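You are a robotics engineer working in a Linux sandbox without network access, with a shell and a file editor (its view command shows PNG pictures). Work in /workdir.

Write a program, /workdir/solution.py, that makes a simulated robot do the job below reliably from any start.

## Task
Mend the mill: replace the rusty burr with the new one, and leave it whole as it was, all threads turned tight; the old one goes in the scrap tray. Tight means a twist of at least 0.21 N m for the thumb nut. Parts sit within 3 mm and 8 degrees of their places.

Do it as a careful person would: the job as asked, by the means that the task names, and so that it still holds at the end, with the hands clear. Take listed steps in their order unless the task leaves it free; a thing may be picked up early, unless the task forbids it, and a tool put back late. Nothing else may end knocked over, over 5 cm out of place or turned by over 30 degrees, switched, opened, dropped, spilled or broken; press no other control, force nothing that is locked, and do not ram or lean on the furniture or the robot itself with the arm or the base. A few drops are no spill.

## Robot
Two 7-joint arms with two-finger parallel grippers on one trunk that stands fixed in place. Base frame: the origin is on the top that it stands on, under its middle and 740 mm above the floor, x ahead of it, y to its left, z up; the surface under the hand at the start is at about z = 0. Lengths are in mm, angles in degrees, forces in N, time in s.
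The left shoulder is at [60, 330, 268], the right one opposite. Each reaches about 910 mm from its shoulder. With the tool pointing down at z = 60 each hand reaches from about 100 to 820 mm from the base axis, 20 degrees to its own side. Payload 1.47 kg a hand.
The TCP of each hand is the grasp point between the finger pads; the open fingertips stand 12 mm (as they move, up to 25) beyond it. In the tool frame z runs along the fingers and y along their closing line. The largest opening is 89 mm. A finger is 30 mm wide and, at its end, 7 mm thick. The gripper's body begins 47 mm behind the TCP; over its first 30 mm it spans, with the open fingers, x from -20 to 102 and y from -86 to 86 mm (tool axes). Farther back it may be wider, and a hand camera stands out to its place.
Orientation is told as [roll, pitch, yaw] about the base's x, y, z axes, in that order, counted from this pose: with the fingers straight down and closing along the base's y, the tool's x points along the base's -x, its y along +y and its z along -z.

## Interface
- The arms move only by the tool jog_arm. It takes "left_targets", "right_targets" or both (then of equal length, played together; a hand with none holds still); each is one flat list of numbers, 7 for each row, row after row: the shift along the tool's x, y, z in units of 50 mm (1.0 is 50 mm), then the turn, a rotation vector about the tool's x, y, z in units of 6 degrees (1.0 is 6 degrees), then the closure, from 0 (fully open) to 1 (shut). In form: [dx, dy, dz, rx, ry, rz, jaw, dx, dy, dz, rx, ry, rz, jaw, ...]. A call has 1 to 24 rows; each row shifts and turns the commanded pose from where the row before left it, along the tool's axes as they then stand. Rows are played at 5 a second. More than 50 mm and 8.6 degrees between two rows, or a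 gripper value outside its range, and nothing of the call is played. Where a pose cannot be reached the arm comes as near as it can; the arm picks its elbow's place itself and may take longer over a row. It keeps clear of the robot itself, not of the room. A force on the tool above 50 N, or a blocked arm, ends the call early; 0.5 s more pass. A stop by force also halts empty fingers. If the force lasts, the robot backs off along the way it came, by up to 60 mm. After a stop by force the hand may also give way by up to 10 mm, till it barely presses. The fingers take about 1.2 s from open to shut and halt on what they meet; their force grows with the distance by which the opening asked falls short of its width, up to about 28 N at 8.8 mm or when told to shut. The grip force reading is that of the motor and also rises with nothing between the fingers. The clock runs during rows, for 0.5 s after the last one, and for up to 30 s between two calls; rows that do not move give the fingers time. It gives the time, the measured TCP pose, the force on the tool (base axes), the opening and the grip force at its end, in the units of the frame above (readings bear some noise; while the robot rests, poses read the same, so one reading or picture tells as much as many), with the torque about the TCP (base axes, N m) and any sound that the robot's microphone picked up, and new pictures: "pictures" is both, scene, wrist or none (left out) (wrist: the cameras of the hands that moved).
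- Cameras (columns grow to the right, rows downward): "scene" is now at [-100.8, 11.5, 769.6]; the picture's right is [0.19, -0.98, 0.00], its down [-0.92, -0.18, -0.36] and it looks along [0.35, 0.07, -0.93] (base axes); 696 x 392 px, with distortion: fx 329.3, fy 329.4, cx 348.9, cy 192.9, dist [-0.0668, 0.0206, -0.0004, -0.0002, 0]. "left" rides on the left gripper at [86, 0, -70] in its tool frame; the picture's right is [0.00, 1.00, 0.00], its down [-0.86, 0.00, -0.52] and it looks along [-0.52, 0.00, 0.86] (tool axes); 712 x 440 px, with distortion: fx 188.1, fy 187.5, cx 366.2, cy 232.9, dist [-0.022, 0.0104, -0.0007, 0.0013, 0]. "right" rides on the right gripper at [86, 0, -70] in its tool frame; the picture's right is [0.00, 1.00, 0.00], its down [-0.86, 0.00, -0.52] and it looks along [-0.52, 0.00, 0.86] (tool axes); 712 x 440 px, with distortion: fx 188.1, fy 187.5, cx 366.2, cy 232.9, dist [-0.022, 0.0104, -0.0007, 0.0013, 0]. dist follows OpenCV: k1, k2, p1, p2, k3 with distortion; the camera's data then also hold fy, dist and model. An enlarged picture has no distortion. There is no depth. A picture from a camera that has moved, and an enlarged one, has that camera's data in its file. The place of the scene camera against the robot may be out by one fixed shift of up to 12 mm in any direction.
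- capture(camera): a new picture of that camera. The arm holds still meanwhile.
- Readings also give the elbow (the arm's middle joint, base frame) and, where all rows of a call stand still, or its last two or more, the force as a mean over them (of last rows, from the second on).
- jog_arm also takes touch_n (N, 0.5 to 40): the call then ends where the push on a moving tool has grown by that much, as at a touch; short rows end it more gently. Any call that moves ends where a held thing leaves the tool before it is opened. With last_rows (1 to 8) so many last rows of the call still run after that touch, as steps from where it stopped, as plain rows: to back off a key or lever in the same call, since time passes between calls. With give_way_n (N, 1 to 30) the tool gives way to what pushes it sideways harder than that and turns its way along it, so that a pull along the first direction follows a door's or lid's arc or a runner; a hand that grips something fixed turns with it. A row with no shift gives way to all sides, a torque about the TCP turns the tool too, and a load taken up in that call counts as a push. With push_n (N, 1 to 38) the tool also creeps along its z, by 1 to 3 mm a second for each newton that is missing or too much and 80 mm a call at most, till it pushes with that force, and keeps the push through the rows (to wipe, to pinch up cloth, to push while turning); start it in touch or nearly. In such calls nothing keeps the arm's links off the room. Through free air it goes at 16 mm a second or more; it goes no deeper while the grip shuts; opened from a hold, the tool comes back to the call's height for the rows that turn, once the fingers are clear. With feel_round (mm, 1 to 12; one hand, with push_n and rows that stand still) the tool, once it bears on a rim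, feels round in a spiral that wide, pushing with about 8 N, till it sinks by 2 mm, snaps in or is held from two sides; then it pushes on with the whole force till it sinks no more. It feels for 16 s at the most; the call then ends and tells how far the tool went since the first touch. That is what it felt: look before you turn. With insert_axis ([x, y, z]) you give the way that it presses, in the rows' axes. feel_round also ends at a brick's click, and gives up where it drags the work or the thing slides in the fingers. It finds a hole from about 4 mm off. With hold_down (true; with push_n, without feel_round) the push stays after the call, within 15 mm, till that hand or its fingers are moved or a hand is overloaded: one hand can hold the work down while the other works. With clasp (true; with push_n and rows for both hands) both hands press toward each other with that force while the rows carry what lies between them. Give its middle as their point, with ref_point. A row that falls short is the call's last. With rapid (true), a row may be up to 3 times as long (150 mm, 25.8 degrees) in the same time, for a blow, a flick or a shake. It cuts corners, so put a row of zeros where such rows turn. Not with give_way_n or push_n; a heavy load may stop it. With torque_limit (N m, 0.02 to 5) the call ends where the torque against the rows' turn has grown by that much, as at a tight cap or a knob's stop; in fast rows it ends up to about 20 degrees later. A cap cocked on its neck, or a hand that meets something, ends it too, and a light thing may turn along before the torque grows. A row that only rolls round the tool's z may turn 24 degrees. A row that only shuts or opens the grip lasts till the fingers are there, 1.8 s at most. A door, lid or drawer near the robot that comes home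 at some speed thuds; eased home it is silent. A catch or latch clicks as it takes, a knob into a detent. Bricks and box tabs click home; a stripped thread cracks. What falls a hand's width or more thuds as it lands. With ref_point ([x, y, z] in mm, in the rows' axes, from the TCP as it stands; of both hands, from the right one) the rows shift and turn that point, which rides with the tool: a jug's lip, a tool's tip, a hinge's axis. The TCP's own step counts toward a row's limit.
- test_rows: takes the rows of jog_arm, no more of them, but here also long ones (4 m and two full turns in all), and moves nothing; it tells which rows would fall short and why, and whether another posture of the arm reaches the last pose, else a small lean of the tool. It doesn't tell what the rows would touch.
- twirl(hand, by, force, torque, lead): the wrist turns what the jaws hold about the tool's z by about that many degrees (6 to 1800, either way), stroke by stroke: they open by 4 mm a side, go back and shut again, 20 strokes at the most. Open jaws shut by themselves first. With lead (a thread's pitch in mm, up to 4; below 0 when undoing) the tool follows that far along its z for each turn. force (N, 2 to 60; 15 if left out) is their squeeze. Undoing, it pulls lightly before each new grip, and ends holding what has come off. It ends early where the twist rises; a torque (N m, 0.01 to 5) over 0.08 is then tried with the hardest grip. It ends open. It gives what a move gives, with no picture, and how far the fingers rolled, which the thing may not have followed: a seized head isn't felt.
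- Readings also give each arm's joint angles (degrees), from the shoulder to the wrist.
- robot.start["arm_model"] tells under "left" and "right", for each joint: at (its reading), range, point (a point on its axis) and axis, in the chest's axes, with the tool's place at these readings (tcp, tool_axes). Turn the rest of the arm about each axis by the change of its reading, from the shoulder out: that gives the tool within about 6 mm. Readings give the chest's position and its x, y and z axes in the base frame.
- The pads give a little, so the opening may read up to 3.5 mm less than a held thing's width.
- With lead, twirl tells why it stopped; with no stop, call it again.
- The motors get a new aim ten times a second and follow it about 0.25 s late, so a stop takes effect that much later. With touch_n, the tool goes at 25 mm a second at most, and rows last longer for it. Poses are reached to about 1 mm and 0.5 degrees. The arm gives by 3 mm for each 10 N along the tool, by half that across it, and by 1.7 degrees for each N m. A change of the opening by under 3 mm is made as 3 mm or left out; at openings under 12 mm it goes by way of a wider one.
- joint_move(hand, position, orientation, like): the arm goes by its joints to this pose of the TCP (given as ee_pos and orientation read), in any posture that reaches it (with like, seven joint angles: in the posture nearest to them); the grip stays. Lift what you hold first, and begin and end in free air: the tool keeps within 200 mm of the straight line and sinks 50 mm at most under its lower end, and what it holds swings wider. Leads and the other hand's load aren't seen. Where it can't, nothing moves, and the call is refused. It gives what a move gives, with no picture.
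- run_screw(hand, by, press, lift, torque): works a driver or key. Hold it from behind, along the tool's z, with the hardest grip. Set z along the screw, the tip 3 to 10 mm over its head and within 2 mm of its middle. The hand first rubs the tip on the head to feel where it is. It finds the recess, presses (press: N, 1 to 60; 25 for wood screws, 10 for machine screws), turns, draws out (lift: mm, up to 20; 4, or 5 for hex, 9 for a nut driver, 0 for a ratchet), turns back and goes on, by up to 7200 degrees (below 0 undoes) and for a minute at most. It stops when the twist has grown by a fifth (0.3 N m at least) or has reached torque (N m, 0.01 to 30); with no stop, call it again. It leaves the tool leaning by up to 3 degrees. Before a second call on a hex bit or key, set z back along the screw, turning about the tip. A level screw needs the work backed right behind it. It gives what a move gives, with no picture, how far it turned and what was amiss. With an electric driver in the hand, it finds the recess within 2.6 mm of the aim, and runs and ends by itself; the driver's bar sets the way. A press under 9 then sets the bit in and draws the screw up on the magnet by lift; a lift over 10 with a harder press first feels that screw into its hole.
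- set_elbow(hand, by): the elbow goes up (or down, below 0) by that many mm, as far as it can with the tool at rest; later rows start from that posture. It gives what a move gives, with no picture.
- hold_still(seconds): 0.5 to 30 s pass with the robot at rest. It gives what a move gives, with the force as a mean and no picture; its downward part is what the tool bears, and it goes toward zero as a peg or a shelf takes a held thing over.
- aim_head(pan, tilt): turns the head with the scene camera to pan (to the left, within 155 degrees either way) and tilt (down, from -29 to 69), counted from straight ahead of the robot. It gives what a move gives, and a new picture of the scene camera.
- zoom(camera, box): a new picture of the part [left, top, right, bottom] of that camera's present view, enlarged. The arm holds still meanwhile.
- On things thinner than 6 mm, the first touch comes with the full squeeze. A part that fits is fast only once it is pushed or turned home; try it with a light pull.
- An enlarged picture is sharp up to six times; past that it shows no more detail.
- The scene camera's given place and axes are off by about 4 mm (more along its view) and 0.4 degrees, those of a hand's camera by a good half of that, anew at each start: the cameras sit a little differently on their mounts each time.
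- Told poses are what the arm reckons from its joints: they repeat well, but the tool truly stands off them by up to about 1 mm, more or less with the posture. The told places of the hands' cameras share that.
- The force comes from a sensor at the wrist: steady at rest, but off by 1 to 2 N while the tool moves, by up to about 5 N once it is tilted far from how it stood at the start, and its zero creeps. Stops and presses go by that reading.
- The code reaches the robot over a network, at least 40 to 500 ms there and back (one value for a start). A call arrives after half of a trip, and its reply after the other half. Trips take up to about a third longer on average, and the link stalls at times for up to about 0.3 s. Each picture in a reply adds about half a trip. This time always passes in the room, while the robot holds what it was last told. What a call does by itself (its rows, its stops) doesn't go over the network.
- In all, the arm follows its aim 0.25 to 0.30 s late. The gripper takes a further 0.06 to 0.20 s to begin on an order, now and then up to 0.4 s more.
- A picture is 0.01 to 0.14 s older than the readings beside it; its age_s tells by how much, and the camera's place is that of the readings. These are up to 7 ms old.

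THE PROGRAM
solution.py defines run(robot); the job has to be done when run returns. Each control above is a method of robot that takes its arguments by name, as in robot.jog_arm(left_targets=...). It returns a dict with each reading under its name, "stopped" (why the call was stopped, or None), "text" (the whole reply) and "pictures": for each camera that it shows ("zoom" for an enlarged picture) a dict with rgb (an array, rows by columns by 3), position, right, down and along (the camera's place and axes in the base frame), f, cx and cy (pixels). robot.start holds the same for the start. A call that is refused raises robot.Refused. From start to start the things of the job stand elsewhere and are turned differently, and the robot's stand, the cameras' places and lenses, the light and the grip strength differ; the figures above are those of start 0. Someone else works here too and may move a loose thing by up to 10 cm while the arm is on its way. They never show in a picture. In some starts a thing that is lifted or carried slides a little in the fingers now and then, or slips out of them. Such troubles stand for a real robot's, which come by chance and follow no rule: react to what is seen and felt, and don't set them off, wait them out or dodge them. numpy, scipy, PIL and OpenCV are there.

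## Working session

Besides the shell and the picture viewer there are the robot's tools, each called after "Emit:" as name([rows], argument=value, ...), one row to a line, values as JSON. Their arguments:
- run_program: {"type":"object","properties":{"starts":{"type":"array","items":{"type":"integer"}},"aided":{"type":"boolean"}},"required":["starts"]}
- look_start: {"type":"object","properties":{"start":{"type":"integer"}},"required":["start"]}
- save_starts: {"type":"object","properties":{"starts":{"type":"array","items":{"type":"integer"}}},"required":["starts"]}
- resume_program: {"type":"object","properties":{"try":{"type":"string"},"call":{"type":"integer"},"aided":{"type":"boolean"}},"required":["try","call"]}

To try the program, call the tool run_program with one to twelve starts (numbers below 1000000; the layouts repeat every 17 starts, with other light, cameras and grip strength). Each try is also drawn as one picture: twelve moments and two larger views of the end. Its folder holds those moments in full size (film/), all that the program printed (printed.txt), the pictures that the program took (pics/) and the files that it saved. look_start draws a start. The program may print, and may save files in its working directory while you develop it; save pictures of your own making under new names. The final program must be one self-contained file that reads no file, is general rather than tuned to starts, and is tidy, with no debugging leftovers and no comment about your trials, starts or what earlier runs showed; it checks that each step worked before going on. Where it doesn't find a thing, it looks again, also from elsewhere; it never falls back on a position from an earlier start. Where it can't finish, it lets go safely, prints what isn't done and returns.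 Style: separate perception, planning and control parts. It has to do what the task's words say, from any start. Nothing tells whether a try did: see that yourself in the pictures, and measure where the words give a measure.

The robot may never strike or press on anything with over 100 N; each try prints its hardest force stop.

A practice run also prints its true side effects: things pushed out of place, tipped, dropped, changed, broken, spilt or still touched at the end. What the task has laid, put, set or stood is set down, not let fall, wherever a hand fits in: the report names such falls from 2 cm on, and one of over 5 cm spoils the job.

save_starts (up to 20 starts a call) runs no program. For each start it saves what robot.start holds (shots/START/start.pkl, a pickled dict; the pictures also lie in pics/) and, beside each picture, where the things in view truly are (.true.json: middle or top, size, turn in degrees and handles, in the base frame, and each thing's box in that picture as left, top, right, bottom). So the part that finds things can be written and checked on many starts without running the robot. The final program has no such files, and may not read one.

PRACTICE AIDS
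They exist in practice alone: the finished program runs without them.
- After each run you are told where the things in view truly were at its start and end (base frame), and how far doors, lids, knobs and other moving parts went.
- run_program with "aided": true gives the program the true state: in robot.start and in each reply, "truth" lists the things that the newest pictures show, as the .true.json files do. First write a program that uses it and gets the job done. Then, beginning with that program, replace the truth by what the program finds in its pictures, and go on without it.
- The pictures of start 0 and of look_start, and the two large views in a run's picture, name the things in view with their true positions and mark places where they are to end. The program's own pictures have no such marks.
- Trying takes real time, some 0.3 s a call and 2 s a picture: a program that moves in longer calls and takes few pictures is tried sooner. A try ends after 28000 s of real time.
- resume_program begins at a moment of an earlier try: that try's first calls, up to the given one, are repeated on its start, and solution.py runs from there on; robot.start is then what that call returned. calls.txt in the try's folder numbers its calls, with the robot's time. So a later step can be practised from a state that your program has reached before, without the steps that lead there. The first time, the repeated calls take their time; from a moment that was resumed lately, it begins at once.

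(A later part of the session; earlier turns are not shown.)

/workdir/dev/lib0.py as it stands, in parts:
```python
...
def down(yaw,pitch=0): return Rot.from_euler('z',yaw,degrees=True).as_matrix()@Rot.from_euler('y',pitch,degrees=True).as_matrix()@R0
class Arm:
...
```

Emit:
resume_program(try="006_start0", call=6, aided=true)

```text
start 0: the program ran to its end; ended at 53 s after 61 calls; force stops 0; side effects: chakki nut is still touched; picture: runs/016_start0/film.png
truly, at the start (base frame, mm): new burr middle [105.0, -14.0, 20.0], turned -28.0 degrees; brass hopper middle [212.0, -100.0, 68.0], turned -90.0 degrees; notched collar middle [212.0, -100.0, 96.0], turned -90.0 degrees; mill crank middle [212.0, -145.0, 121.0], turned -90.0 degrees; thumb nut middle [212.0, -100.0, 118.0], turned -90.0 degrees; rusty burr middle [212.0, -100.0, 46.0], turned -90.0 degrees; scrap tray top [247.0, 167.0, 4.0], turned 88.0 degrees; leaflet middle [512.0, -68.0, 133.0], turned -92.0 degrees; scrap tray middle [247.0, 167.0, 13.0], turned 88.0 degrees
truly, at the end (base frame, mm): new burr middle [105.0, -14.0, 20.0], turned -28.0 degrees; brass bush middle [212.0, -100.0, 74.0], turned -90.0 degrees; brass hopper middle [212.0, -100.0, 68.0], turned -90.0 degrees; notched collar middle [212.0, -100.0, 96.0], turned -90.0 degrees; mill crank middle [212.0, -145.0, 121.0], turned -91.0 degrees; thumb nut middle [212.0, -100.0, 118.0], turned -126.0 degrees; rusty burr middle [212.0, -100.0, 46.0], turned -90.0 degrees; scrap tray top [247.0, 167.0, 4.0], turned 88.0 degrees; scrap tray middle [247.0, 167.0, 13.0], turned 88.0 degrees; leaflet middle [512.0, -68.0, 133.0], turned -92.0 degrees
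-4.9 Tz 0.13 w 28.8 nut -95.0 crank -90.0 0
-9.6 Tz 0.13 w 28.8 nut -100.0 crank -90.0 0
-14.5 Tz 0.18 w 28.8 nut -105.0 crank -90.0 0
-19.6 Tz 0.24 w 28.8 nut -109.0 crank -90.0 0
-24.8 Tz 0.09 w 28.8 nut -109.0 crank -90.0 0
175.3 Tz -0.03 w 28.8 nut 91.0 crank -90.0 1
55.4 Tz 0.03 w 28.8 nut -29.0 crank -90.0 0
50.5 Tz 0.03 w 28.8 nut -34.0 crank -90.0 0
45.2 Tz 0.03 w 28.8 nut -39.0 crank -90.0 0
40.3 Tz 0.02 w 28.8 nut -44.0 crank -90.0 0
35.1 Tz 0.03 w 28.8 nut -49.0 crank -90.0 0
30.0 Tz 0.03 w 28.8 nut -54.0 crank -90.0 0
25.3 Tz 0.03 w 28.8 nut -59.0 crank -90.0 0
20.2 Tz 0.03 w 28.8 nut -64.0 crank -90.0 0
15.4 Tz 0.04 w 28.8 nut -69.0 crank -90.0 0
10.1 Tz 0.03 w 28.8 nut -74.0 crank -90.0 0
5.1 Tz 0.07 w 28.8 nut -79.0 crank -90.0 0
0.1 Tz 0.08 w 28.8 nut -84.0 crank -90.0 0
-4.8 Tz 0.12 w 28.8 nut -88.0 crank -90.0 0
-10.0 Tz 0.1 w 28.8 nut -94.0 crank -90.0 0
-14.7 Tz 0.16 w 28.8 nut -98.0 crank -90.0 0
-19.9 Tz 0.09 w 28.5 nut -100.0 crank -90.0 0
-25.0 Tz 0.07 w 28.5 nut -103.0 crank -91.0 0
-29.9 Tz 0.16 w 28.0 nut -107.0 crank -91.0 0
-34.5 Tz 0.25 w 28.0 nut -111.0 crank -91.0 0
-39.6 Tz 0.31 w 28.0 nut -115.0 crank -91.0 0
-44.5 Tz 0.33 w 28.0 nut -119.0 crank -91.0 0
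-49.1 Tz 0.43 w 28.0 nut -123.0 crank -91.0 0
-54.1 Tz 0.47 w 28.5 nut -126.0 crank -91.0 0
```

```bash
cd /workdir
cat > dev/e10.py <<'EOF'
def run(robot):
    th={t['name']:t for t in robot.start['truth'] if 'centre' in t}
    M=th['thumb nut']['centre'][:2]; print('mill',M)
    pickle.dump(robot.start['arm_model'],open('arm_model.pkl','wb'))
    for h in ('left','right'):
        A=Arm(robot,h)
        for z in (80,140):
            out=[]
            for yaw in range(-180,180,30):
                rows=A.rows(np.array(M+[260.]),down(yaw),step=4000,ang=200)+[[0,0,(260-z)/50,0,0,0,0.6]]
                rows[0][6]=0.6
                t=robot.test_rows(**{h+'_targets':[float(x) for r in rows for x in r]})['text']
                c='ok' if t.startswith('every') else ('BODY' if 'body' in t else 'ARM' if 'other arm' in t else 'J' if 'joint' in t else 'X')+('p' if 'another posture' in t else '')
                if c.startswith(('X','ARM')) and yaw==0: print(t)
                out.append(f'{yaw}:{c}')
            print(h,z,' '.join(out))
EOF
cat dev/lib0.py dev/e10.py > solution.py
```

```text
(no output)
```

Emit:
run_program(starts=[1,2,9,10], aided=true)

```text
start 1: the program ran to its end; ended at 16 s after 48 calls; force stops 0; side effects: none; picture: runs/017_start1/film.png
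truly, at the start (base frame, mm): new burr middle [146.0, 200.0, 20.0], turned -38.0 degrees; brass bush middle [150.0, 62.0, 74.0], turned -135.0 degrees; brass hopper middle [150.0, 62.0, 68.0], turned -135.0 degrees; notched collar middle [150.0, 62.0, 96.0], turned -135.0 degrees; mill crank middle [118.0, 30.0, 121.0], turned -135.0 degrees; thumb nut middle [150.0, 62.0, 118.0], turned -135.0 degrees; rusty burr middle [150.0, 62.0, 46.0], turned -135.0 degrees; scrap tray top [272.0, 233.0, 4.0], turned 127.0 degrees; leaflet middle [487.0, 76.0, 133.0], turned -116.0 degrees
truly, at the end (base frame, mm): new burr middle [146.0, 200.0, 20.0], turned -38.0 degrees; brass bush middle [150.0, 62.0, 74.0], turned -135.0 degrees; brass hopper middle [150.0, 62.0, 68.0], turned -135.0 degrees; notched collar middle [150.0, 62.0, 96.0], turned -135.0 degrees; mill crank middle [118.0, 30.0, 121.0], turned -135.0 degrees; thumb nut middle [150.0, 62.0, 118.0], turned -135.0 degrees; rusty burr middle [150.0, 62.0, 46.0], turned -135.0 degrees; scrap tray top [272.0, 233.0, 4.0], turned 127.0 degrees; leaflet middle [487.0, 76.0, 133.0], turned -116.0 degrees
mill [150.0, 62.0]
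left 80 -180:ok -150:ok -120:ok -90:ok -60:ok -30:ok 0:BODYp 30:BODYp 60:BODYp 90:BODYp 120:BODYp 150:ARMp
left 140 -180:ok -150:ok -120:ok -90:ok -60:ok -30:ok 0:BODYp 30:BODYp 60:BODYp 90:BODYp 120:BODYp 150:ARMp
right 80 -180:ok -150:ok -120:ok -90:ok -60:ok -30:ok 0:ok 30:ok 60:ok 90:ok 120:ok 150:Jp
right 140 -180:ok -150:ok -120:ok -90:ok -60:ok -30:ok 0:ok 30:ok 60:ok 90:ok 120:ok 150:Jp

start 2: the program ran to its end; ended at 16 s after 48 calls; force stops 0; side effects: none; picture: runs/017_start2/film.png
truly, at the start (base frame, mm): new burr middle [268.0, 41.0, 20.0], turned 11.0 degrees; brass hopper middle [212.0, -100.0, 68.0], turned -90.0 degrees; notched collar middle [212.0, -100.0, 96.0], turned -90.0 degrees; mill crank middle [212.0, -145.0, 121.0], turned -90.0 degrees; thumb nut middle [212.0, -100.0, 118.0], turned -90.0 degrees; rusty burr middle [212.0, -100.0, 46.0], turned -90.0 degrees; scrap tray top [254.0, 323.0, 4.0], turned 141.0 degrees; leaflet middle [512.0, 31.0, 133.0], turned -75.0 degrees
truly, at the end (base frame, mm): new burr middle [268.0, 41.0, 20.0], turned 11.0 degrees; brass hopper middle [212.0, -100.0, 68.0], turned -90.0 degrees; notched collar middle [212.0, -100.0, 96.0], turned -90.0 degrees; mill crank middle [212.0, -145.0, 121.0], turned -90.0 degrees; thumb nut middle [212.0, -100.0, 118.0], turned -90.0 degrees; rusty burr middle [212.0, -100.0, 46.0], turned -90.0 degrees; scrap tray top [254.0, 323.0, 4.0], turned 141.0 degrees; leaflet middle [512.0, 31.0, 133.0], turned -75.0 degrees
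mill [212.0, -100.0]
left 80 -180:ok -150:Jp -120:Jp -90:ok -60:ok -30:ok 0:ok 30:ok 60:ok 90:ok 120:ok 150:ok
left 140 -180:ok -150:Jp -120:Jp -90:ok -60:ok -30:ok 0:ok 30:ok 60:ok 90:ok 120:ok 150:ok
right 80 -180:ok -150:ok -120:ok -90:ok -60:ok -30:ok 0:ok 30:ok 60:ok 90:ok 120:Jp 150:Jp
right 140 -180:ok -150:ok -120:ok -90:ok -60:ok -30:ok 0:ok 30:ok 60:ok 90:ok 120:Jp 150:Jp

start 9: the program ran to its end; ended at 16 s after 48 calls; force stops 0; side effects: none; picture: runs/017_start9/film.png
truly, at the start (base frame, mm): new burr middle [249.0, 35.0, 20.0], turned 65.0 degrees; brass bush middle [212.0, -300.0, 74.0], turned -90.0 degrees; brass hopper middle [212.0, -300.0, 68.0], turned -90.0 degrees; notched collar middle [212.0, -300.0, 96.0], turned -90.0 degrees; mill crank middle [212.0, -345.0, 121.0], turned -90.0 degrees; thumb nut middle [212.0, -300.0, 118.0], turned -90.0 degrees; rusty burr middle [212.0, -300.0, 46.0], turned -90.0 degrees; scrap tray top [135.0, -113.0, 4.0], turned 147.0 degrees; leaflet middle [493.0, -260.0, 133.0], turned -100.0 degrees; scrap tray middle [135.0, -113.0, 13.0], turned 147.0 degrees
truly, at the end (base frame, mm): new burr middle [249.0, 35.0, 20.0], turned 65.0 degrees; brass bush middle [212.0, -300.0, 74.0], turned -90.0 degrees; brass hopper middle [212.0, -300.0, 68.0], turned -90.0 degrees; notched collar middle [212.0, -300.0, 96.0], turned -90.0 degrees; mill crank middle [212.0, -345.0, 121.0], turned -90.0 degrees; thumb nut middle [212.0, -300.0, 118.0], turned -90.0 degrees; rusty burr middle [212.0, -300.0, 46.0], turned -90.0 degrees; scrap tray top [135.0, -113.0, 4.0], turned 147.0 degrees; leaflet middle [493.0, -260.0, 133.0], turned -100.0 degrees; scrap tray middle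 [135.0, -113.0, 13.0], turned 147.0 degrees
mill [212.0, -300.0]
left hand would fall short: row 1, 2 (row 1: the arm would meet the other arm; short by 96.0 mm and 0.0 degrees; no clear posture reaches the last pose from here; it does with the tool turned by [-11.0, 11.0, 0.0] degrees about the base axes)
left 80 -180:J -150:J -120:ARM -90:ARM -60:ARM -30:ARM 0:ARM 30:ARM 60:ARM 90:ARM 120:ARM 150:ARM
left hand would fall short: row 1, 2 (row 1: the arm would meet the other arm; short by 96.0 mm and 0.0 degrees; no clear posture reaches the last pose from here)
left 140 -180:J -150:J -120:ARM -90:ARM -60:ARM -30:ARM 0:ARM 30:ARM 60:ARM 90:ARM 120:ARM 150:ARM
right 80 -180:BODYp -150:BODYp -120:BODYp -90:BODY -60:BODYp -30:BODYp 0:BODY 30:BODY 60:Jp 90:BODY 120:BODYp 150:ok
right 140 -180:BODYp -150:BODYp -120:BODYp -90:BODYp -60:BODYp -30:BODYp 0:BODY 30:BODYp 60:ok 90:ok 120:ok 150:ok

start 10: the program ran to its end; ended at 4 s after 48 calls; force stops 0; side effects: none; picture: runs/017_start10/film.png
truly, at the start (base frame, mm): new burr middle [278.0, -192.0, 20.0], turned -179.0 degrees; brass bush middle [262.0, -350.0, 74.0], turned -90.0 degrees; brass hopper middle [262.0, -350.0, 68.0], turned -90.0 degrees; notched collar middle [262.0, -350.0, 96.0], turned -90.0 degrees; mill crank middle [262.0, -395.0, 121.0], turned -90.0 degrees; thumb nut middle [262.0, -350.0, 118.0], turned -90.0 degrees; rusty burr middle [262.0, -350.0, 46.0], turned -90.0 degrees; scrap tray top [160.0, 25.0, 4.0], turned -179.0 degrees; leaflet middle [529.0, -116.0, 133.0], turned -102.0 degrees
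truly, at the end (base frame, mm): new burr middle [278.0, -192.0, 20.0], turned -179.0 degrees; brass bush middle [262.0, -350.0, 74.0], turned -90.0 degrees; brass hopper middle [262.0, -350.0, 68.0], turned -90.0 degrees; notched collar middle [262.0, -350.0, 96.0], turned -90.0 degrees; mill crank middle [262.0, -395.0, 121.0], turned -90.0 degrees; thumb nut middle [262.0, -350.0, 118.0], turned -90.0 degrees; rusty burr middle [262.0, -350.0, 46.0], turned -90.0 degrees; scrap tray top [160.0, 25.0, 4.0], turned -179.0 degrees; leaflet middle [529.0, -116.0, 133.0], turned -102.0 degrees
mill [262.0, -350.0]
left hand would fall short: row 1, 2 (row 1: the arm is stretched; short by 51.0 mm and 0.0 degrees; another posture of the arm reaches the last pose)
left 80 -180:Jp -150:Jp -120:Jp -90:Jp -60:Xp -30:Xp 0:Xp 30:Xp 60:Xp 90:Xp 120:Xp 150:Xp
left hand would fall short: row 1, 2 (row 1: the arm is stretched; short by 51.0 mm and 0.0 degrees; another posture of the arm reaches the last pose)
left 140 -180:Jp -150:Jp -120:Jp -90:Jp -60:Xp -30:Xp 0:Xp 30:Xp 60:Xp 90:Xp 120:Xp 150:Xp
right 80 -180:BODYp -150:BODYp -120:BODYp -90:BODYp -60:BODYp -30:BODYp 0:ok 30:ok 60:ok 90:ok 120:ok 150:ok
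right 140 -180:BODYp -150:BODYp -120:BODYp -90:BODYp -60:ok -30:ok 0:ok 30:ok 60:ok 90:ok 120:ok 150:ok
```

```bash
cd /workdir && ls && ls dev runs shots && cat dev/lib0.py
```

```text
dev
pics
runs
shots
solution.py
start0
dev:
e1.py
e10.py
e2.py
e3.py
e4.py
e5.py
e6.py
e7.py
e8.py
e8b.py
e9.py
lib0.py
mont.py

runs:
002_start0
003_start0
004_start0
005_start0
006_start0
007_start0
008_start0
009_start0
010_start0
011_start0
012_start0
013_start0
014_start0
015_start0
016_start0
017_start1
017_start10
017_start2
017_start9

shots:
0
1
10
11
12
13
14
15
16
2
3
4
5
6
7
8
9
import numpy as np, cv2, pickle
from scipy.spatial.transform import Rotation as Rot
R0=np.diag([-1.,1.,-1.])
def Rof(o): return Rot.from_euler('xyz',o,degrees=True).as_matrix()@R0
def Oof(R): return Rot.from_matrix(R@R0).as_euler('xyz',degrees=True)
def down(yaw,pitch=0): return Rot.from_euler('z',yaw,degrees=True).as_matrix()@Rot.from_euler('y',pitch,degrees=True).as_matrix()@R0
class Arm:
    def __init__(s,robot,hand,jaw=None):
        s.r=robot; s.h=hand; s.last=robot.start
        if hand+'_ee_pos' not in s.last: s.last=robot.hold_still(seconds=0.5)
        s.jaw=1-s.last[hand+'_gripper_width']/88.8 if jaw is None else jaw
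        s.jaw=min(1,max(0,s.jaw)); s.sync()
    def sync(s): s.cp=s.p; s.cR=s.R
    @property
    def p(s): return np.array(s.last[s.h+'_ee_pos'],float)
    @property
    def R(s): return Rof(s.last[s.h+'_orientation'])
    def rd(s,k): return s.last[s.h+'_'+k]
    def show(s,tag='',q=False):
        l=s.last
        print(f"[{l['time']:.1f}] {tag}: p",s.rd('ee_pos'),'o',s.rd('orientation'),'F',s.rd('force'),'T',s.rd('torque'),'w',s.rd('gripper_width'),'g',s.rd('gripper_force'),*(['q',s.rd('joint angles')] if q else []),('STOP '+l['stopped'][:90]) if l['stopped'] else '')
        ex=[t for t in l['text'].split('\n') if not t.startswith(('time','left_','right_','chest','head','stopped')) and (q or 'joints allow' not in t)]
        if ex: print('     ',ex)
    def rows(s,p,R,step=40,ang=8):
        p0=s.cp; Ra=s.cR
        rv=Rot.from_matrix(Ra.T@R).as_rotvec()
        n=int(max(1,np.ceil(np.linalg.norm(p-p0)/step),np.ceil(np.degrees(np.linalg.norm(rv))/ang)))
        out=[]
        for i in range(n):
            Ri=Ra@Rot.from_rotvec(rv*i/n).as_matrix()
            out.append(list(Ri.T@(p-p0)/n/50)+list(np.degrees(rv)/n/6)+[s.jaw])
        return out
    def play(s,rows,**kw):
        for i in range(0,len(rows),24):
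            s.last=s.r.jog_arm(**{s.h+'_targets':[float(x) for r in rows[i:i+24] for x in r]},**kw)
            for r in rows[i:i+24]:
                s.cp=s.cp+s.cR@np.array(r[:3])*50; s.cR=s.cR@Rot.from_rotvec(np.radians(np.array(r[3:6])*6)).as_matrix()
            if s.last['stopped'] or 'push_n' in kw or 'give_way_n' in kw: s.sync()
            if s.last['stopped']: break
        return s.last
    def go(s,p,R=None,step=40,ang=8,**kw):
        R=s.cR if R is None else R
        return s.play(s.rows(np.array(p,float),R,step,ang),**kw)
    def goz(s,z,**kw): return s.go([s.cp[0],s.cp[1],z],**kw)
    def grip(s,w,n=1,**kw):
        s.jaw=float(np.clip(1-w/88.8,0,1))
        return s.play([[0]*6+[s.jaw]]*n,**kw)
    def still(s,t=0.5): s.last=s.r.hold_still(seconds=t)
    def twirl(s,**kw):
        s.last=s.r.twirl(hand=s.h,**kw); s.sync()
    def cap(s):
        return s.r.capture(camera=s.h)['pictures'][s.h]
    def cam(s):
        R=s.R
        return dict(position=s.p+R@np.array([86,0,-70.]),right=R@np.array([0,1.,0]),down=R@np.array([-.8554,0,-.518]),along=R@np.array([-.518,0,.8554]),**{k:v for k,v in dict(f=188.1,cx=366.2,cy=232.9).items()})
    def zoom_at(s,P,half,cam=None):
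        cam=cam or s.cam()
        u,v=proj(cam,np.array(P,float))
        box=[u-half*1.6,v-half,u+half*1.6,v+half]
        box=[max(0,box[0]),max(0,box[1]),min(712,box[2]),min(440,box[3])]
        return s.r.zoom(camera=s.h,box=[int(round(b)) for b in box])['pictures']['zoom']
def proj(c,P):
    d=np.asarray(P,float)-c['position']
    x=d@c['right']/(d@c['along']); y=d@c['down']/(d@c['along'])
    if 'dist' in c:
        k1,k2,p1,p2,k3=c['dist']; r2=x*x+y*y; g=1+k1*r2+k2*r2*r2+k3*r2**3
        x,y=x*g+2*p1*x*y+p2*(r2+2*x*x), y*g+p1*(r2+2*y*y)+2*p2*x*y
    return np.stack([c['f']*x+c['cx'],c.get('fy',c['f'])*y+c['cy']],-1)
def truth(robot,cam,*names):
    r=robot.capture(camera=cam)
    for t in r.get('truth',[]):
        if 'centre' in t and (not names or any(n in t['name'] for n in names)): print('    T',t['name'],t['centre'],t['yaw'],t['tilt'],t['foot_top_z'])
```

View /workdir/start0/pics/000_scene.png

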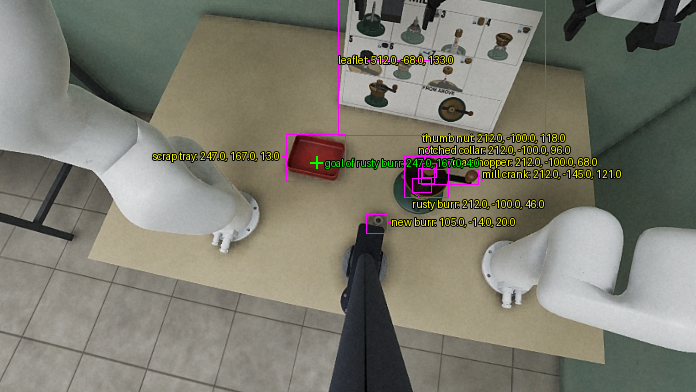

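```bash
cd /workdir && cat dev/mont.py; ls shots/0 shots/0/pics; python3 - <<'E'
import json,glob,pickle
for n in range(17):
    f=glob.glob(f'shots/{n}/**/*scene.true.json',recursive=True)
    s=pickle.load(open(f'shots/{n}/start.pkl','rb'))
    T={}
    for g in glob.glob(f'shots/{n}/**/*.true.json',recursive=True):
        d=json.load(open(g))
        for t in (d if isinstance(d,list) else d.get('things',d)):
            if isinstance(t,dict) and 'name' in t: T[t['name']]=t
    print(n,'L',s['left_ee_pos'],s['left_orientation'],'R',s['right_ee_pos'],s['right_orientation'],'head',s['head pan, tilt'])
    print('    ',{k:(T[k].get('centre'),T[k].get('yaw')) for k in T if k in('thumb nut','new burr','scrap tray','leaflet')})
E
```

```text
import sys, glob
from PIL import Image
def mont(files,out,cols=3,scale=1.0,rot=0):
    ims=[Image.open(f).convert('RGB') for f in files]
    if rot: ims=[i.rotate(rot) for i in ims]
    w=int(max(i.width for i in ims)*scale); h=int(max(i.height for i in ims)*scale)
    rows=(len(ims)+cols-1)//cols
    W=Image.new('RGB',(w*cols,h*rows))
    for k,i in enumerate(ims): W.paste(i.resize((int(i.width*scale),int(i.height*scale))),((k%cols)*w,(k//cols)*h))
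    W.save(out)
if __name__=='__main__':
    mont(sys.argv[5:],sys.argv[1],int(sys.argv[2]),float(sys.argv[3]),int(sys.argv[4]))
shots/0:
pics
start.pkl

shots/0/pics:
000_left.json
000_left.png
000_left.true.json
000_right.json
000_right.png
000_right.true.json
000_scene.json
000_scene.png
000_scene.true.json
0 L [319.5, 26.8, 406.5] [0.0, 0.0, 0.0] R [357.3, -294.6, 396.3] [0.0, 0.0, -0.1] head [11.0, 69.0]
     {'new burr': ([105.0, -14.0, 20.0], -28.0), 'thumb nut': ([212.0, -100.0, 118.0], -90.0), 'scrap tray': ([247.0, 167.0, 13.0], 88.0), 'leaflet': ([512.0, -68.0, 133.0], -92.0)}
1 L [359.1, 479.3, 396.0] [0.0, 0.0, 0.0] R [391.1, 18.0, 398.6] [0.0, 0.0, 0.0] head [13.9, 66.8]
     {'new burr': ([146.0, 200.0, 20.0], -38.0), 'thumb nut': ([150.0, 62.0, 118.0], -135.0), 'scrap tray': (None, 127.0), 'leaflet': ([487.0, 76.0, 133.0], -116.0)}
2 L [364.8, 144.4, 416.4] [-0.1, 0.0, 0.1] R [358.8, -157.7, 422.0] [0.1, 0.0, 0.0] head [3.1, 65.4]
     {'new burr': ([268.0, 41.0, 20.0], 11.0), 'thumb nut': ([212.0, -100.0, 118.0], -90.0), 'scrap tray': (None, 141.0), 'leaflet': ([512.0, 31.0, 133.0], -75.0)}
3 L [386.0, 513.9, 342.6] [0.0, 0.0, 0.0] R [462.8, -0.4, 330.5] [0.0, 0.0, 0.0] head [5.7, 64.3]
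     {'new burr': ([479.0, 273.0, 20.0], 60.0), 'thumb nut': ([150.0, 62.0, 118.0], -135.0), 'scrap tray': ([279.0, 200.0, 13.0], -46.0), 'leaflet': ([524.0, 65.0, 133.0], -141.0)}
4 L [391.1, -15.5, 417.3] [0.0, 0.0, -0.1] R [391.1, -507.5, 346.3] [0.0, 0.0, 0.0] head [-13.7, 68.2]
     {'new burr': ([203.0, 129.0, 20.0], 59.0), 'thumb nut': ([212.0, -200.0, 118.0], -90.0), 'scrap tray': (None, -155.0), 'leaflet': ([513.0, -75.0, 133.0], -83.0)}
5 L [389.9, -40.3, 297.9] [0.0, -0.1, 0.1] R [413.0, -447.3, 367.4] [0.0, 0.1, 0.1] head [-4.2, 66.7]
     {'new burr': ([215.0, -94.0, 20.0], 111.0), 'thumb nut': ([212.0, -250.0, 118.0], -90.0), 'scrap tray': ([115.0, 166.0, 13.0], -3.0), 'leaflet': ([504.0, -85.0, 133.0], -94.0)}
6 L [392.2, -9.3, 407.7] [0.0, 0.0, 0.1] R [341.6, -410.2, 363.3] [-0.1, -0.1, -0.2] head [2.6, 67.2]
     {'new burr': ([163.0, -8.0, 20.0], -109.0), 'thumb nut': ([262.0, -200.0, 118.0], -90.0), 'scrap tray': (None, -80.0), 'leaflet': ([523.0, 43.0, 133.0], -71.0)}
7 L [494.1, 3.4, 344.7] [0.0, 0.0, 0.0] R [453.4, -485.2, 380.8] [-0.1, -0.2, -0.1] head [-16.7, 67.6]
     {'new burr': ([222.0, -23.0, 20.0], -86.0), 'thumb nut': ([262.0, -200.0, 118.0], -90.0), 'scrap tray': (None, -92.0), 'leaflet': ([561.0, -136.0, 133.0], -108.0)}
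8 L [367.9, 397.3, 324.0] [0.0, -0.1, -0.1] R [391.5, 7.5, 379.5] [0.0, 0.0, 0.0] head [12.2, 67.7]
     {'new burr': ([266.0, 41.0, 20.0], -126.0), 'thumb nut': ([150.0, 62.0, 118.0], -135.0), 'scrap tray': ([227.0, 261.0, 13.0], 108.0), 'leaflet': ([451.0, -32.0, 133.0], -124.0)}
9 L [386.4, -63.7, 337.3] [0.0, 0.0, 0.0] R [185.7, -710.0, 339.8] [0.0, 0.0, -0.1] head [-17.7, 65.2]
     {'new burr': ([249.0, 35.0, 20.0], 65.0), 'thumb nut': ([212.0, -300.0, 118.0], -90.0), 'scrap tray': ([135.0, -113.0, 13.0], 147.0), 'leaflet': ([493.0, -260.0, 133.0], -100.0)}
10 L [462.6, -14.6, 345.1] [0.0, 0.0, 0.0] R [338.1, -415.3, 383.1] [0.0, 0.0, 0.0] head [-16.5, 66.3]
     {'new burr': ([278.0, -192.0, 20.0], -179.0), 'thumb nut': ([262.0, -350.0, 118.0], -90.0), 'scrap tray': (None, -179.0), 'leaflet': ([529.0, -116.0, 133.0], -102.0)}
11 L [414.9, 509.2, 424.6] [0.0, 0.1, 0.0] R [317.7, 42.1, 366.9] [0.0, 0.0, 0.0] head [56.8, 68.8]
     {'new burr': ([269.0, 389.0, 20.0], 144.0), 'thumb nut': ([150.0, 62.0, 118.0], -135.0), 'scrap tray': ([250.0, 183.0, 13.0], -55.0), 'leaflet': ([500.0, 63.0, 133.0], -125.0)}
12 L [461.9, -27.8, 341.7] [0.0, 0.0, 0.1] R [353.8, -366.9, 358.6] [0.0, 0.0, 0.0] head [-21.6, 60.6]
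     {'new burr': ([200.0, -107.0, 20.0], 157.0), 'thumb nut': ([262.0, -250.0, 118.0], -90.0), 'scrap tray': ([209.0, 107.0, 13.0], -62.0), 'leaflet': ([597.0, -162.0, 133.0], -91.0)}
13 L [370.0, 523.4, 326.9] [0.0, 0.0, 0.0] R [388.2, 49.6, 323.2] [0.0, 0.0, 0.0] head [50.4, 68.8]
     {'new burr': ([229.0, 327.0, 20.0], -177.0), 'thumb nut': ([150.0, 62.0, 118.0], -135.0), 'scrap tray': ([306.0, 227.0, 13.0], -117.0), 'leaflet': ([521.0, 35.0, 133.0], -126.0)}
14 L [390.9, -22.9, 418.9] [0.0, 0.0, 0.0] R [357.8, -531.3, 390.0] [0.0, 0.0, 0.0] head [-2.6, 68.2]
     {'new burr': ([110.0, -7.0, 20.0], -101.0), 'thumb nut': ([262.0, -250.0, 118.0], -90.0), 'scrap tray': (None, -124.0), 'leaflet': ([493.0, 1.0, 133.0], -78.0)}
15 L [385.4, -69.1, 378.3] [0.1, -0.1, 0.0] R [350.6, -453.8, 372.2] [0.0, 0.0, 0.0] head [-23.0, 64.3]
     {'new burr': ([167.0, 118.0, 20.0], 39.0), 'thumb nut': ([212.0, -200.0, 118.0], -90.0), 'scrap tray': ([140.0, -18.0, 13.0], -22.0), 'leaflet': ([501.0, 39.0, 133.0], -76.0)}
16 L [391.5, -11.4, 408.7] [0.0, 0.0, 0.0] R [186.2, -710.1, 323.4] [0.0, 0.0, 0.0] head [-17.4, 62.0]
     {'new burr': ([266.0, -172.0, 20.0], 16.0), 'thumb nut': ([212.0, -300.0, 118.0], -90.0), 'scrap tray': (None, -89.0), 'leaflet': ([492.0, -125.0, 133.0], -98.0)}
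```

```bash
cd /workdir && python3 dev/mont.py /tmp/a.png 3 0.95 0 shots/{0,1,2,3,4,5,6,7,8}/pics/000_scene.png && python3 dev/mont.py /tmp/b.png 3 0.95 0 shots/{9,10,11,12,13,14,15,16}/pics/000_scene.png; cat shots/1/pics/000_scene.true.json | head -c 3000; python3 - <<'E'
import pickle
s=pickle.load(open('/workdir/shots/1/start.pkl','rb'))
print(s.keys()); print(s['arm_model']); print(s['text'])
E
```

```text
{"time_s": 0.0, "things": [{"name": "new burr", "centre": [146.0, 200.0, 20.0], "size": [51.0, 51.0, 40.0], "yaw": -38.0, "tilt": 0, "foot_top_z": [0.0, 40.0], "box": [300, 200, 317, 216]}, {"name": "brass bush", "centre": [150.0, 62.0, 74.0], "size": [19.0, 19.0, 15.0], "yaw": -135.0, "tilt": 0, "foot_top_z": [66.0, 81.0]}, {"name": "brass hopper", "centre": [150.0, 62.0, 68.0], "size": [100.0, 100.0, 47.0], "yaw": -135.0, "tilt": 0, "foot_top_z": [44.0, 91.0], "box": [335, 190, 371, 225]}, {"name": "notched collar", "centre": [150.0, 62.0, 96.0], "size": [38.0, 38.0, 10.0], "yaw": -135.0, "tilt": 0, "foot_top_z": [91.0, 101.0], "box": [345, 203, 360, 214]}, {"name": "mill crank", "centre": [118.0, 30.0, 121.0], "size": [112.0, 24.0, 41.0], "yaw": -135.0, "tilt": 0, "foot_top_z": [101.0, 142.0], "box": [351, 205, 377, 237]}, {"name": "thumb nut", "centre": [150.0, 62.0, 118.0], "size": [29.0, 29.0, 16.0], "yaw": -135.0, "tilt": 0, "foot_top_z": [110.0, 126.0], "box": [347, 197, 359, 209]}, {"name": "rusty burr", "centre": [150.0, 62.0, 46.0], "size": [51.0, 51.0, 40.0], "yaw": -135.0, "tilt": 0, "foot_top_z": [26.0, 66.0], "box": [345, 209, 361, 220]}, {"name": "scrap tray", "top": [272.0, 233.0, 4.0], "size": [124.0, 94.0], "yaw": 127.0}, {"name": "leaflet", "centre": [487.0, 76.0, 133.0], "size": [420.0, 193.0, 265.0], "yaw": -116.0, "tilt": 0, "foot_top_z":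 [0.0, 265.0], "box": [309, 25, 458, 181]}]}dict_keys(['stopped', 'text', 'time', 'left_ee_pos', 'left_orientation', 'left_force', 'left_torque', 'left_gripper_width', 'left_gripper_force', 'left_joint angles', 'left_elbow', 'right_ee_pos', 'right_orientation', 'right_force', 'right_torque', 'right_gripper_width', 'right_gripper_force', 'right_joint angles', 'right_elbow', 'chest position', 'chest axes', 'head pan, tilt', 'pictures', 'arm_model'])
{'left': {'at': [-58.42, -28.95, 22.25, 113.92, 10.56, 93.14, 141.84], 'range': [[-175.0, 175.0], [-116.0, 118.0], [-175.0, 175.0], [-3.0, 181.0], [-175.0, 175.0], [-95.0, 178.0], [-175.0, 175.0]], 'point': [[60.0, 330.0, 0.0], [60.0, 330.0, 0.0], [-14.3, 209.2, 256.4], [24.9, 235.0, 279.9], [299.4, 432.5, 374.7], [299.4, 432.5, 374.7], [359.1, 479.4, 277.7]], 'axis': [[0.0, 0.0, -1.0], [-0.8519, 0.5236, 0.0], [0.2534, 0.4123, -0.8751], [-0.615, 0.7669, 0.1832], [-0.7853, -0.6167, -0.0546], [-0.6177, 0.7864, 0.0003], [0.0003, -0.0001, 1.0]], 'slides': [False, False, False, False, False, False, False], 'tcp': [359.1, 479.5, 127.9], 'tool_axes': [[-1.0, 0.0003, 0.0003], [0.0003, 1.0, 0.0001], [-0.0003, 0.0001, -1.0]]}, 'right': {'at': [40.75, 2.35, 5.87, 86.06, -0.26, 91.64, -133.39], 'range': [[-175.0, 175.0], [-116.0, 118.0], [-175.0, 175.0], [-3.0, 181.0], [-175.0, 175.0], [-95.0, 178.0], [-175.0, 175.0]], 'point': [[60.0, -330.0, 0.0], [60.0, -330.0, 0.0], [69.1, -322.1, 292.8], [105.1, -284.0, 290.6], [339.1, -37.0, 377.7], [339.1, -37.0, 377.7], [391.3, 18.1, 280.6]], 'axis': [[0.0, 0.0, 1.0], [-0.6527, 0.7576, 0.0], [0.0311, 0.0268, 0.9992], [-0.7267, 0.6869, 0.0042], [0.6867, 0.7264, 0.0279], [-0.7267, 0.687, -0.0004], [-0.0001, -0.0007, -1.0]], 'slides': [False, False, False, False, False, False, False], 'tcp': [391.3, 18.0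, 130.8], 'tool_axes': [[-1.0, 0.0001, 0.0001], [0.0001, 1.0, -0.0007], [-0.0001, -0.0007, -1.0]]}}
time: 0.0
left_ee_pos: [359.1, 479.3, 396.0]
left_orientation: [0.0, 0.0, 0.0]
left_force: [0.0, 0.0, 0.0]
left_torque: [0.0, 0.0, 0.0]
left_gripper_width: 88.7
left_gripper_force: 0.0
left_joint angles: [-58.4, -28.9, 22.2, 113.9, 10.6, 93.1, 141.8]
left_elbow: [25.1, 234.9, 548.0]
right_ee_pos: [391.1, 18.0, 398.6]
right_orientation: [0.0, 0.0, 0.0]
right_force: [0.0, 0.0, 0.0]
right_torque: [0.0, 0.0, 0.0]
right_gripper_width: 88.7
right_gripper_force: 0.1
right_joint angles: [40.7, 2.4, 5.9, 86.1, -0.3, 91.6, -133.4]
right_elbow: [105.0, -283.9, 559.0]
chest position: [0.1, 0.1, 268.0]
chest axes: [[1.0, 0.0, 0.0], [0.0, 1.0, 0.0], [0.0, 0.0, 1.0]]
head pan, tilt: [13.9, 66.8]
```

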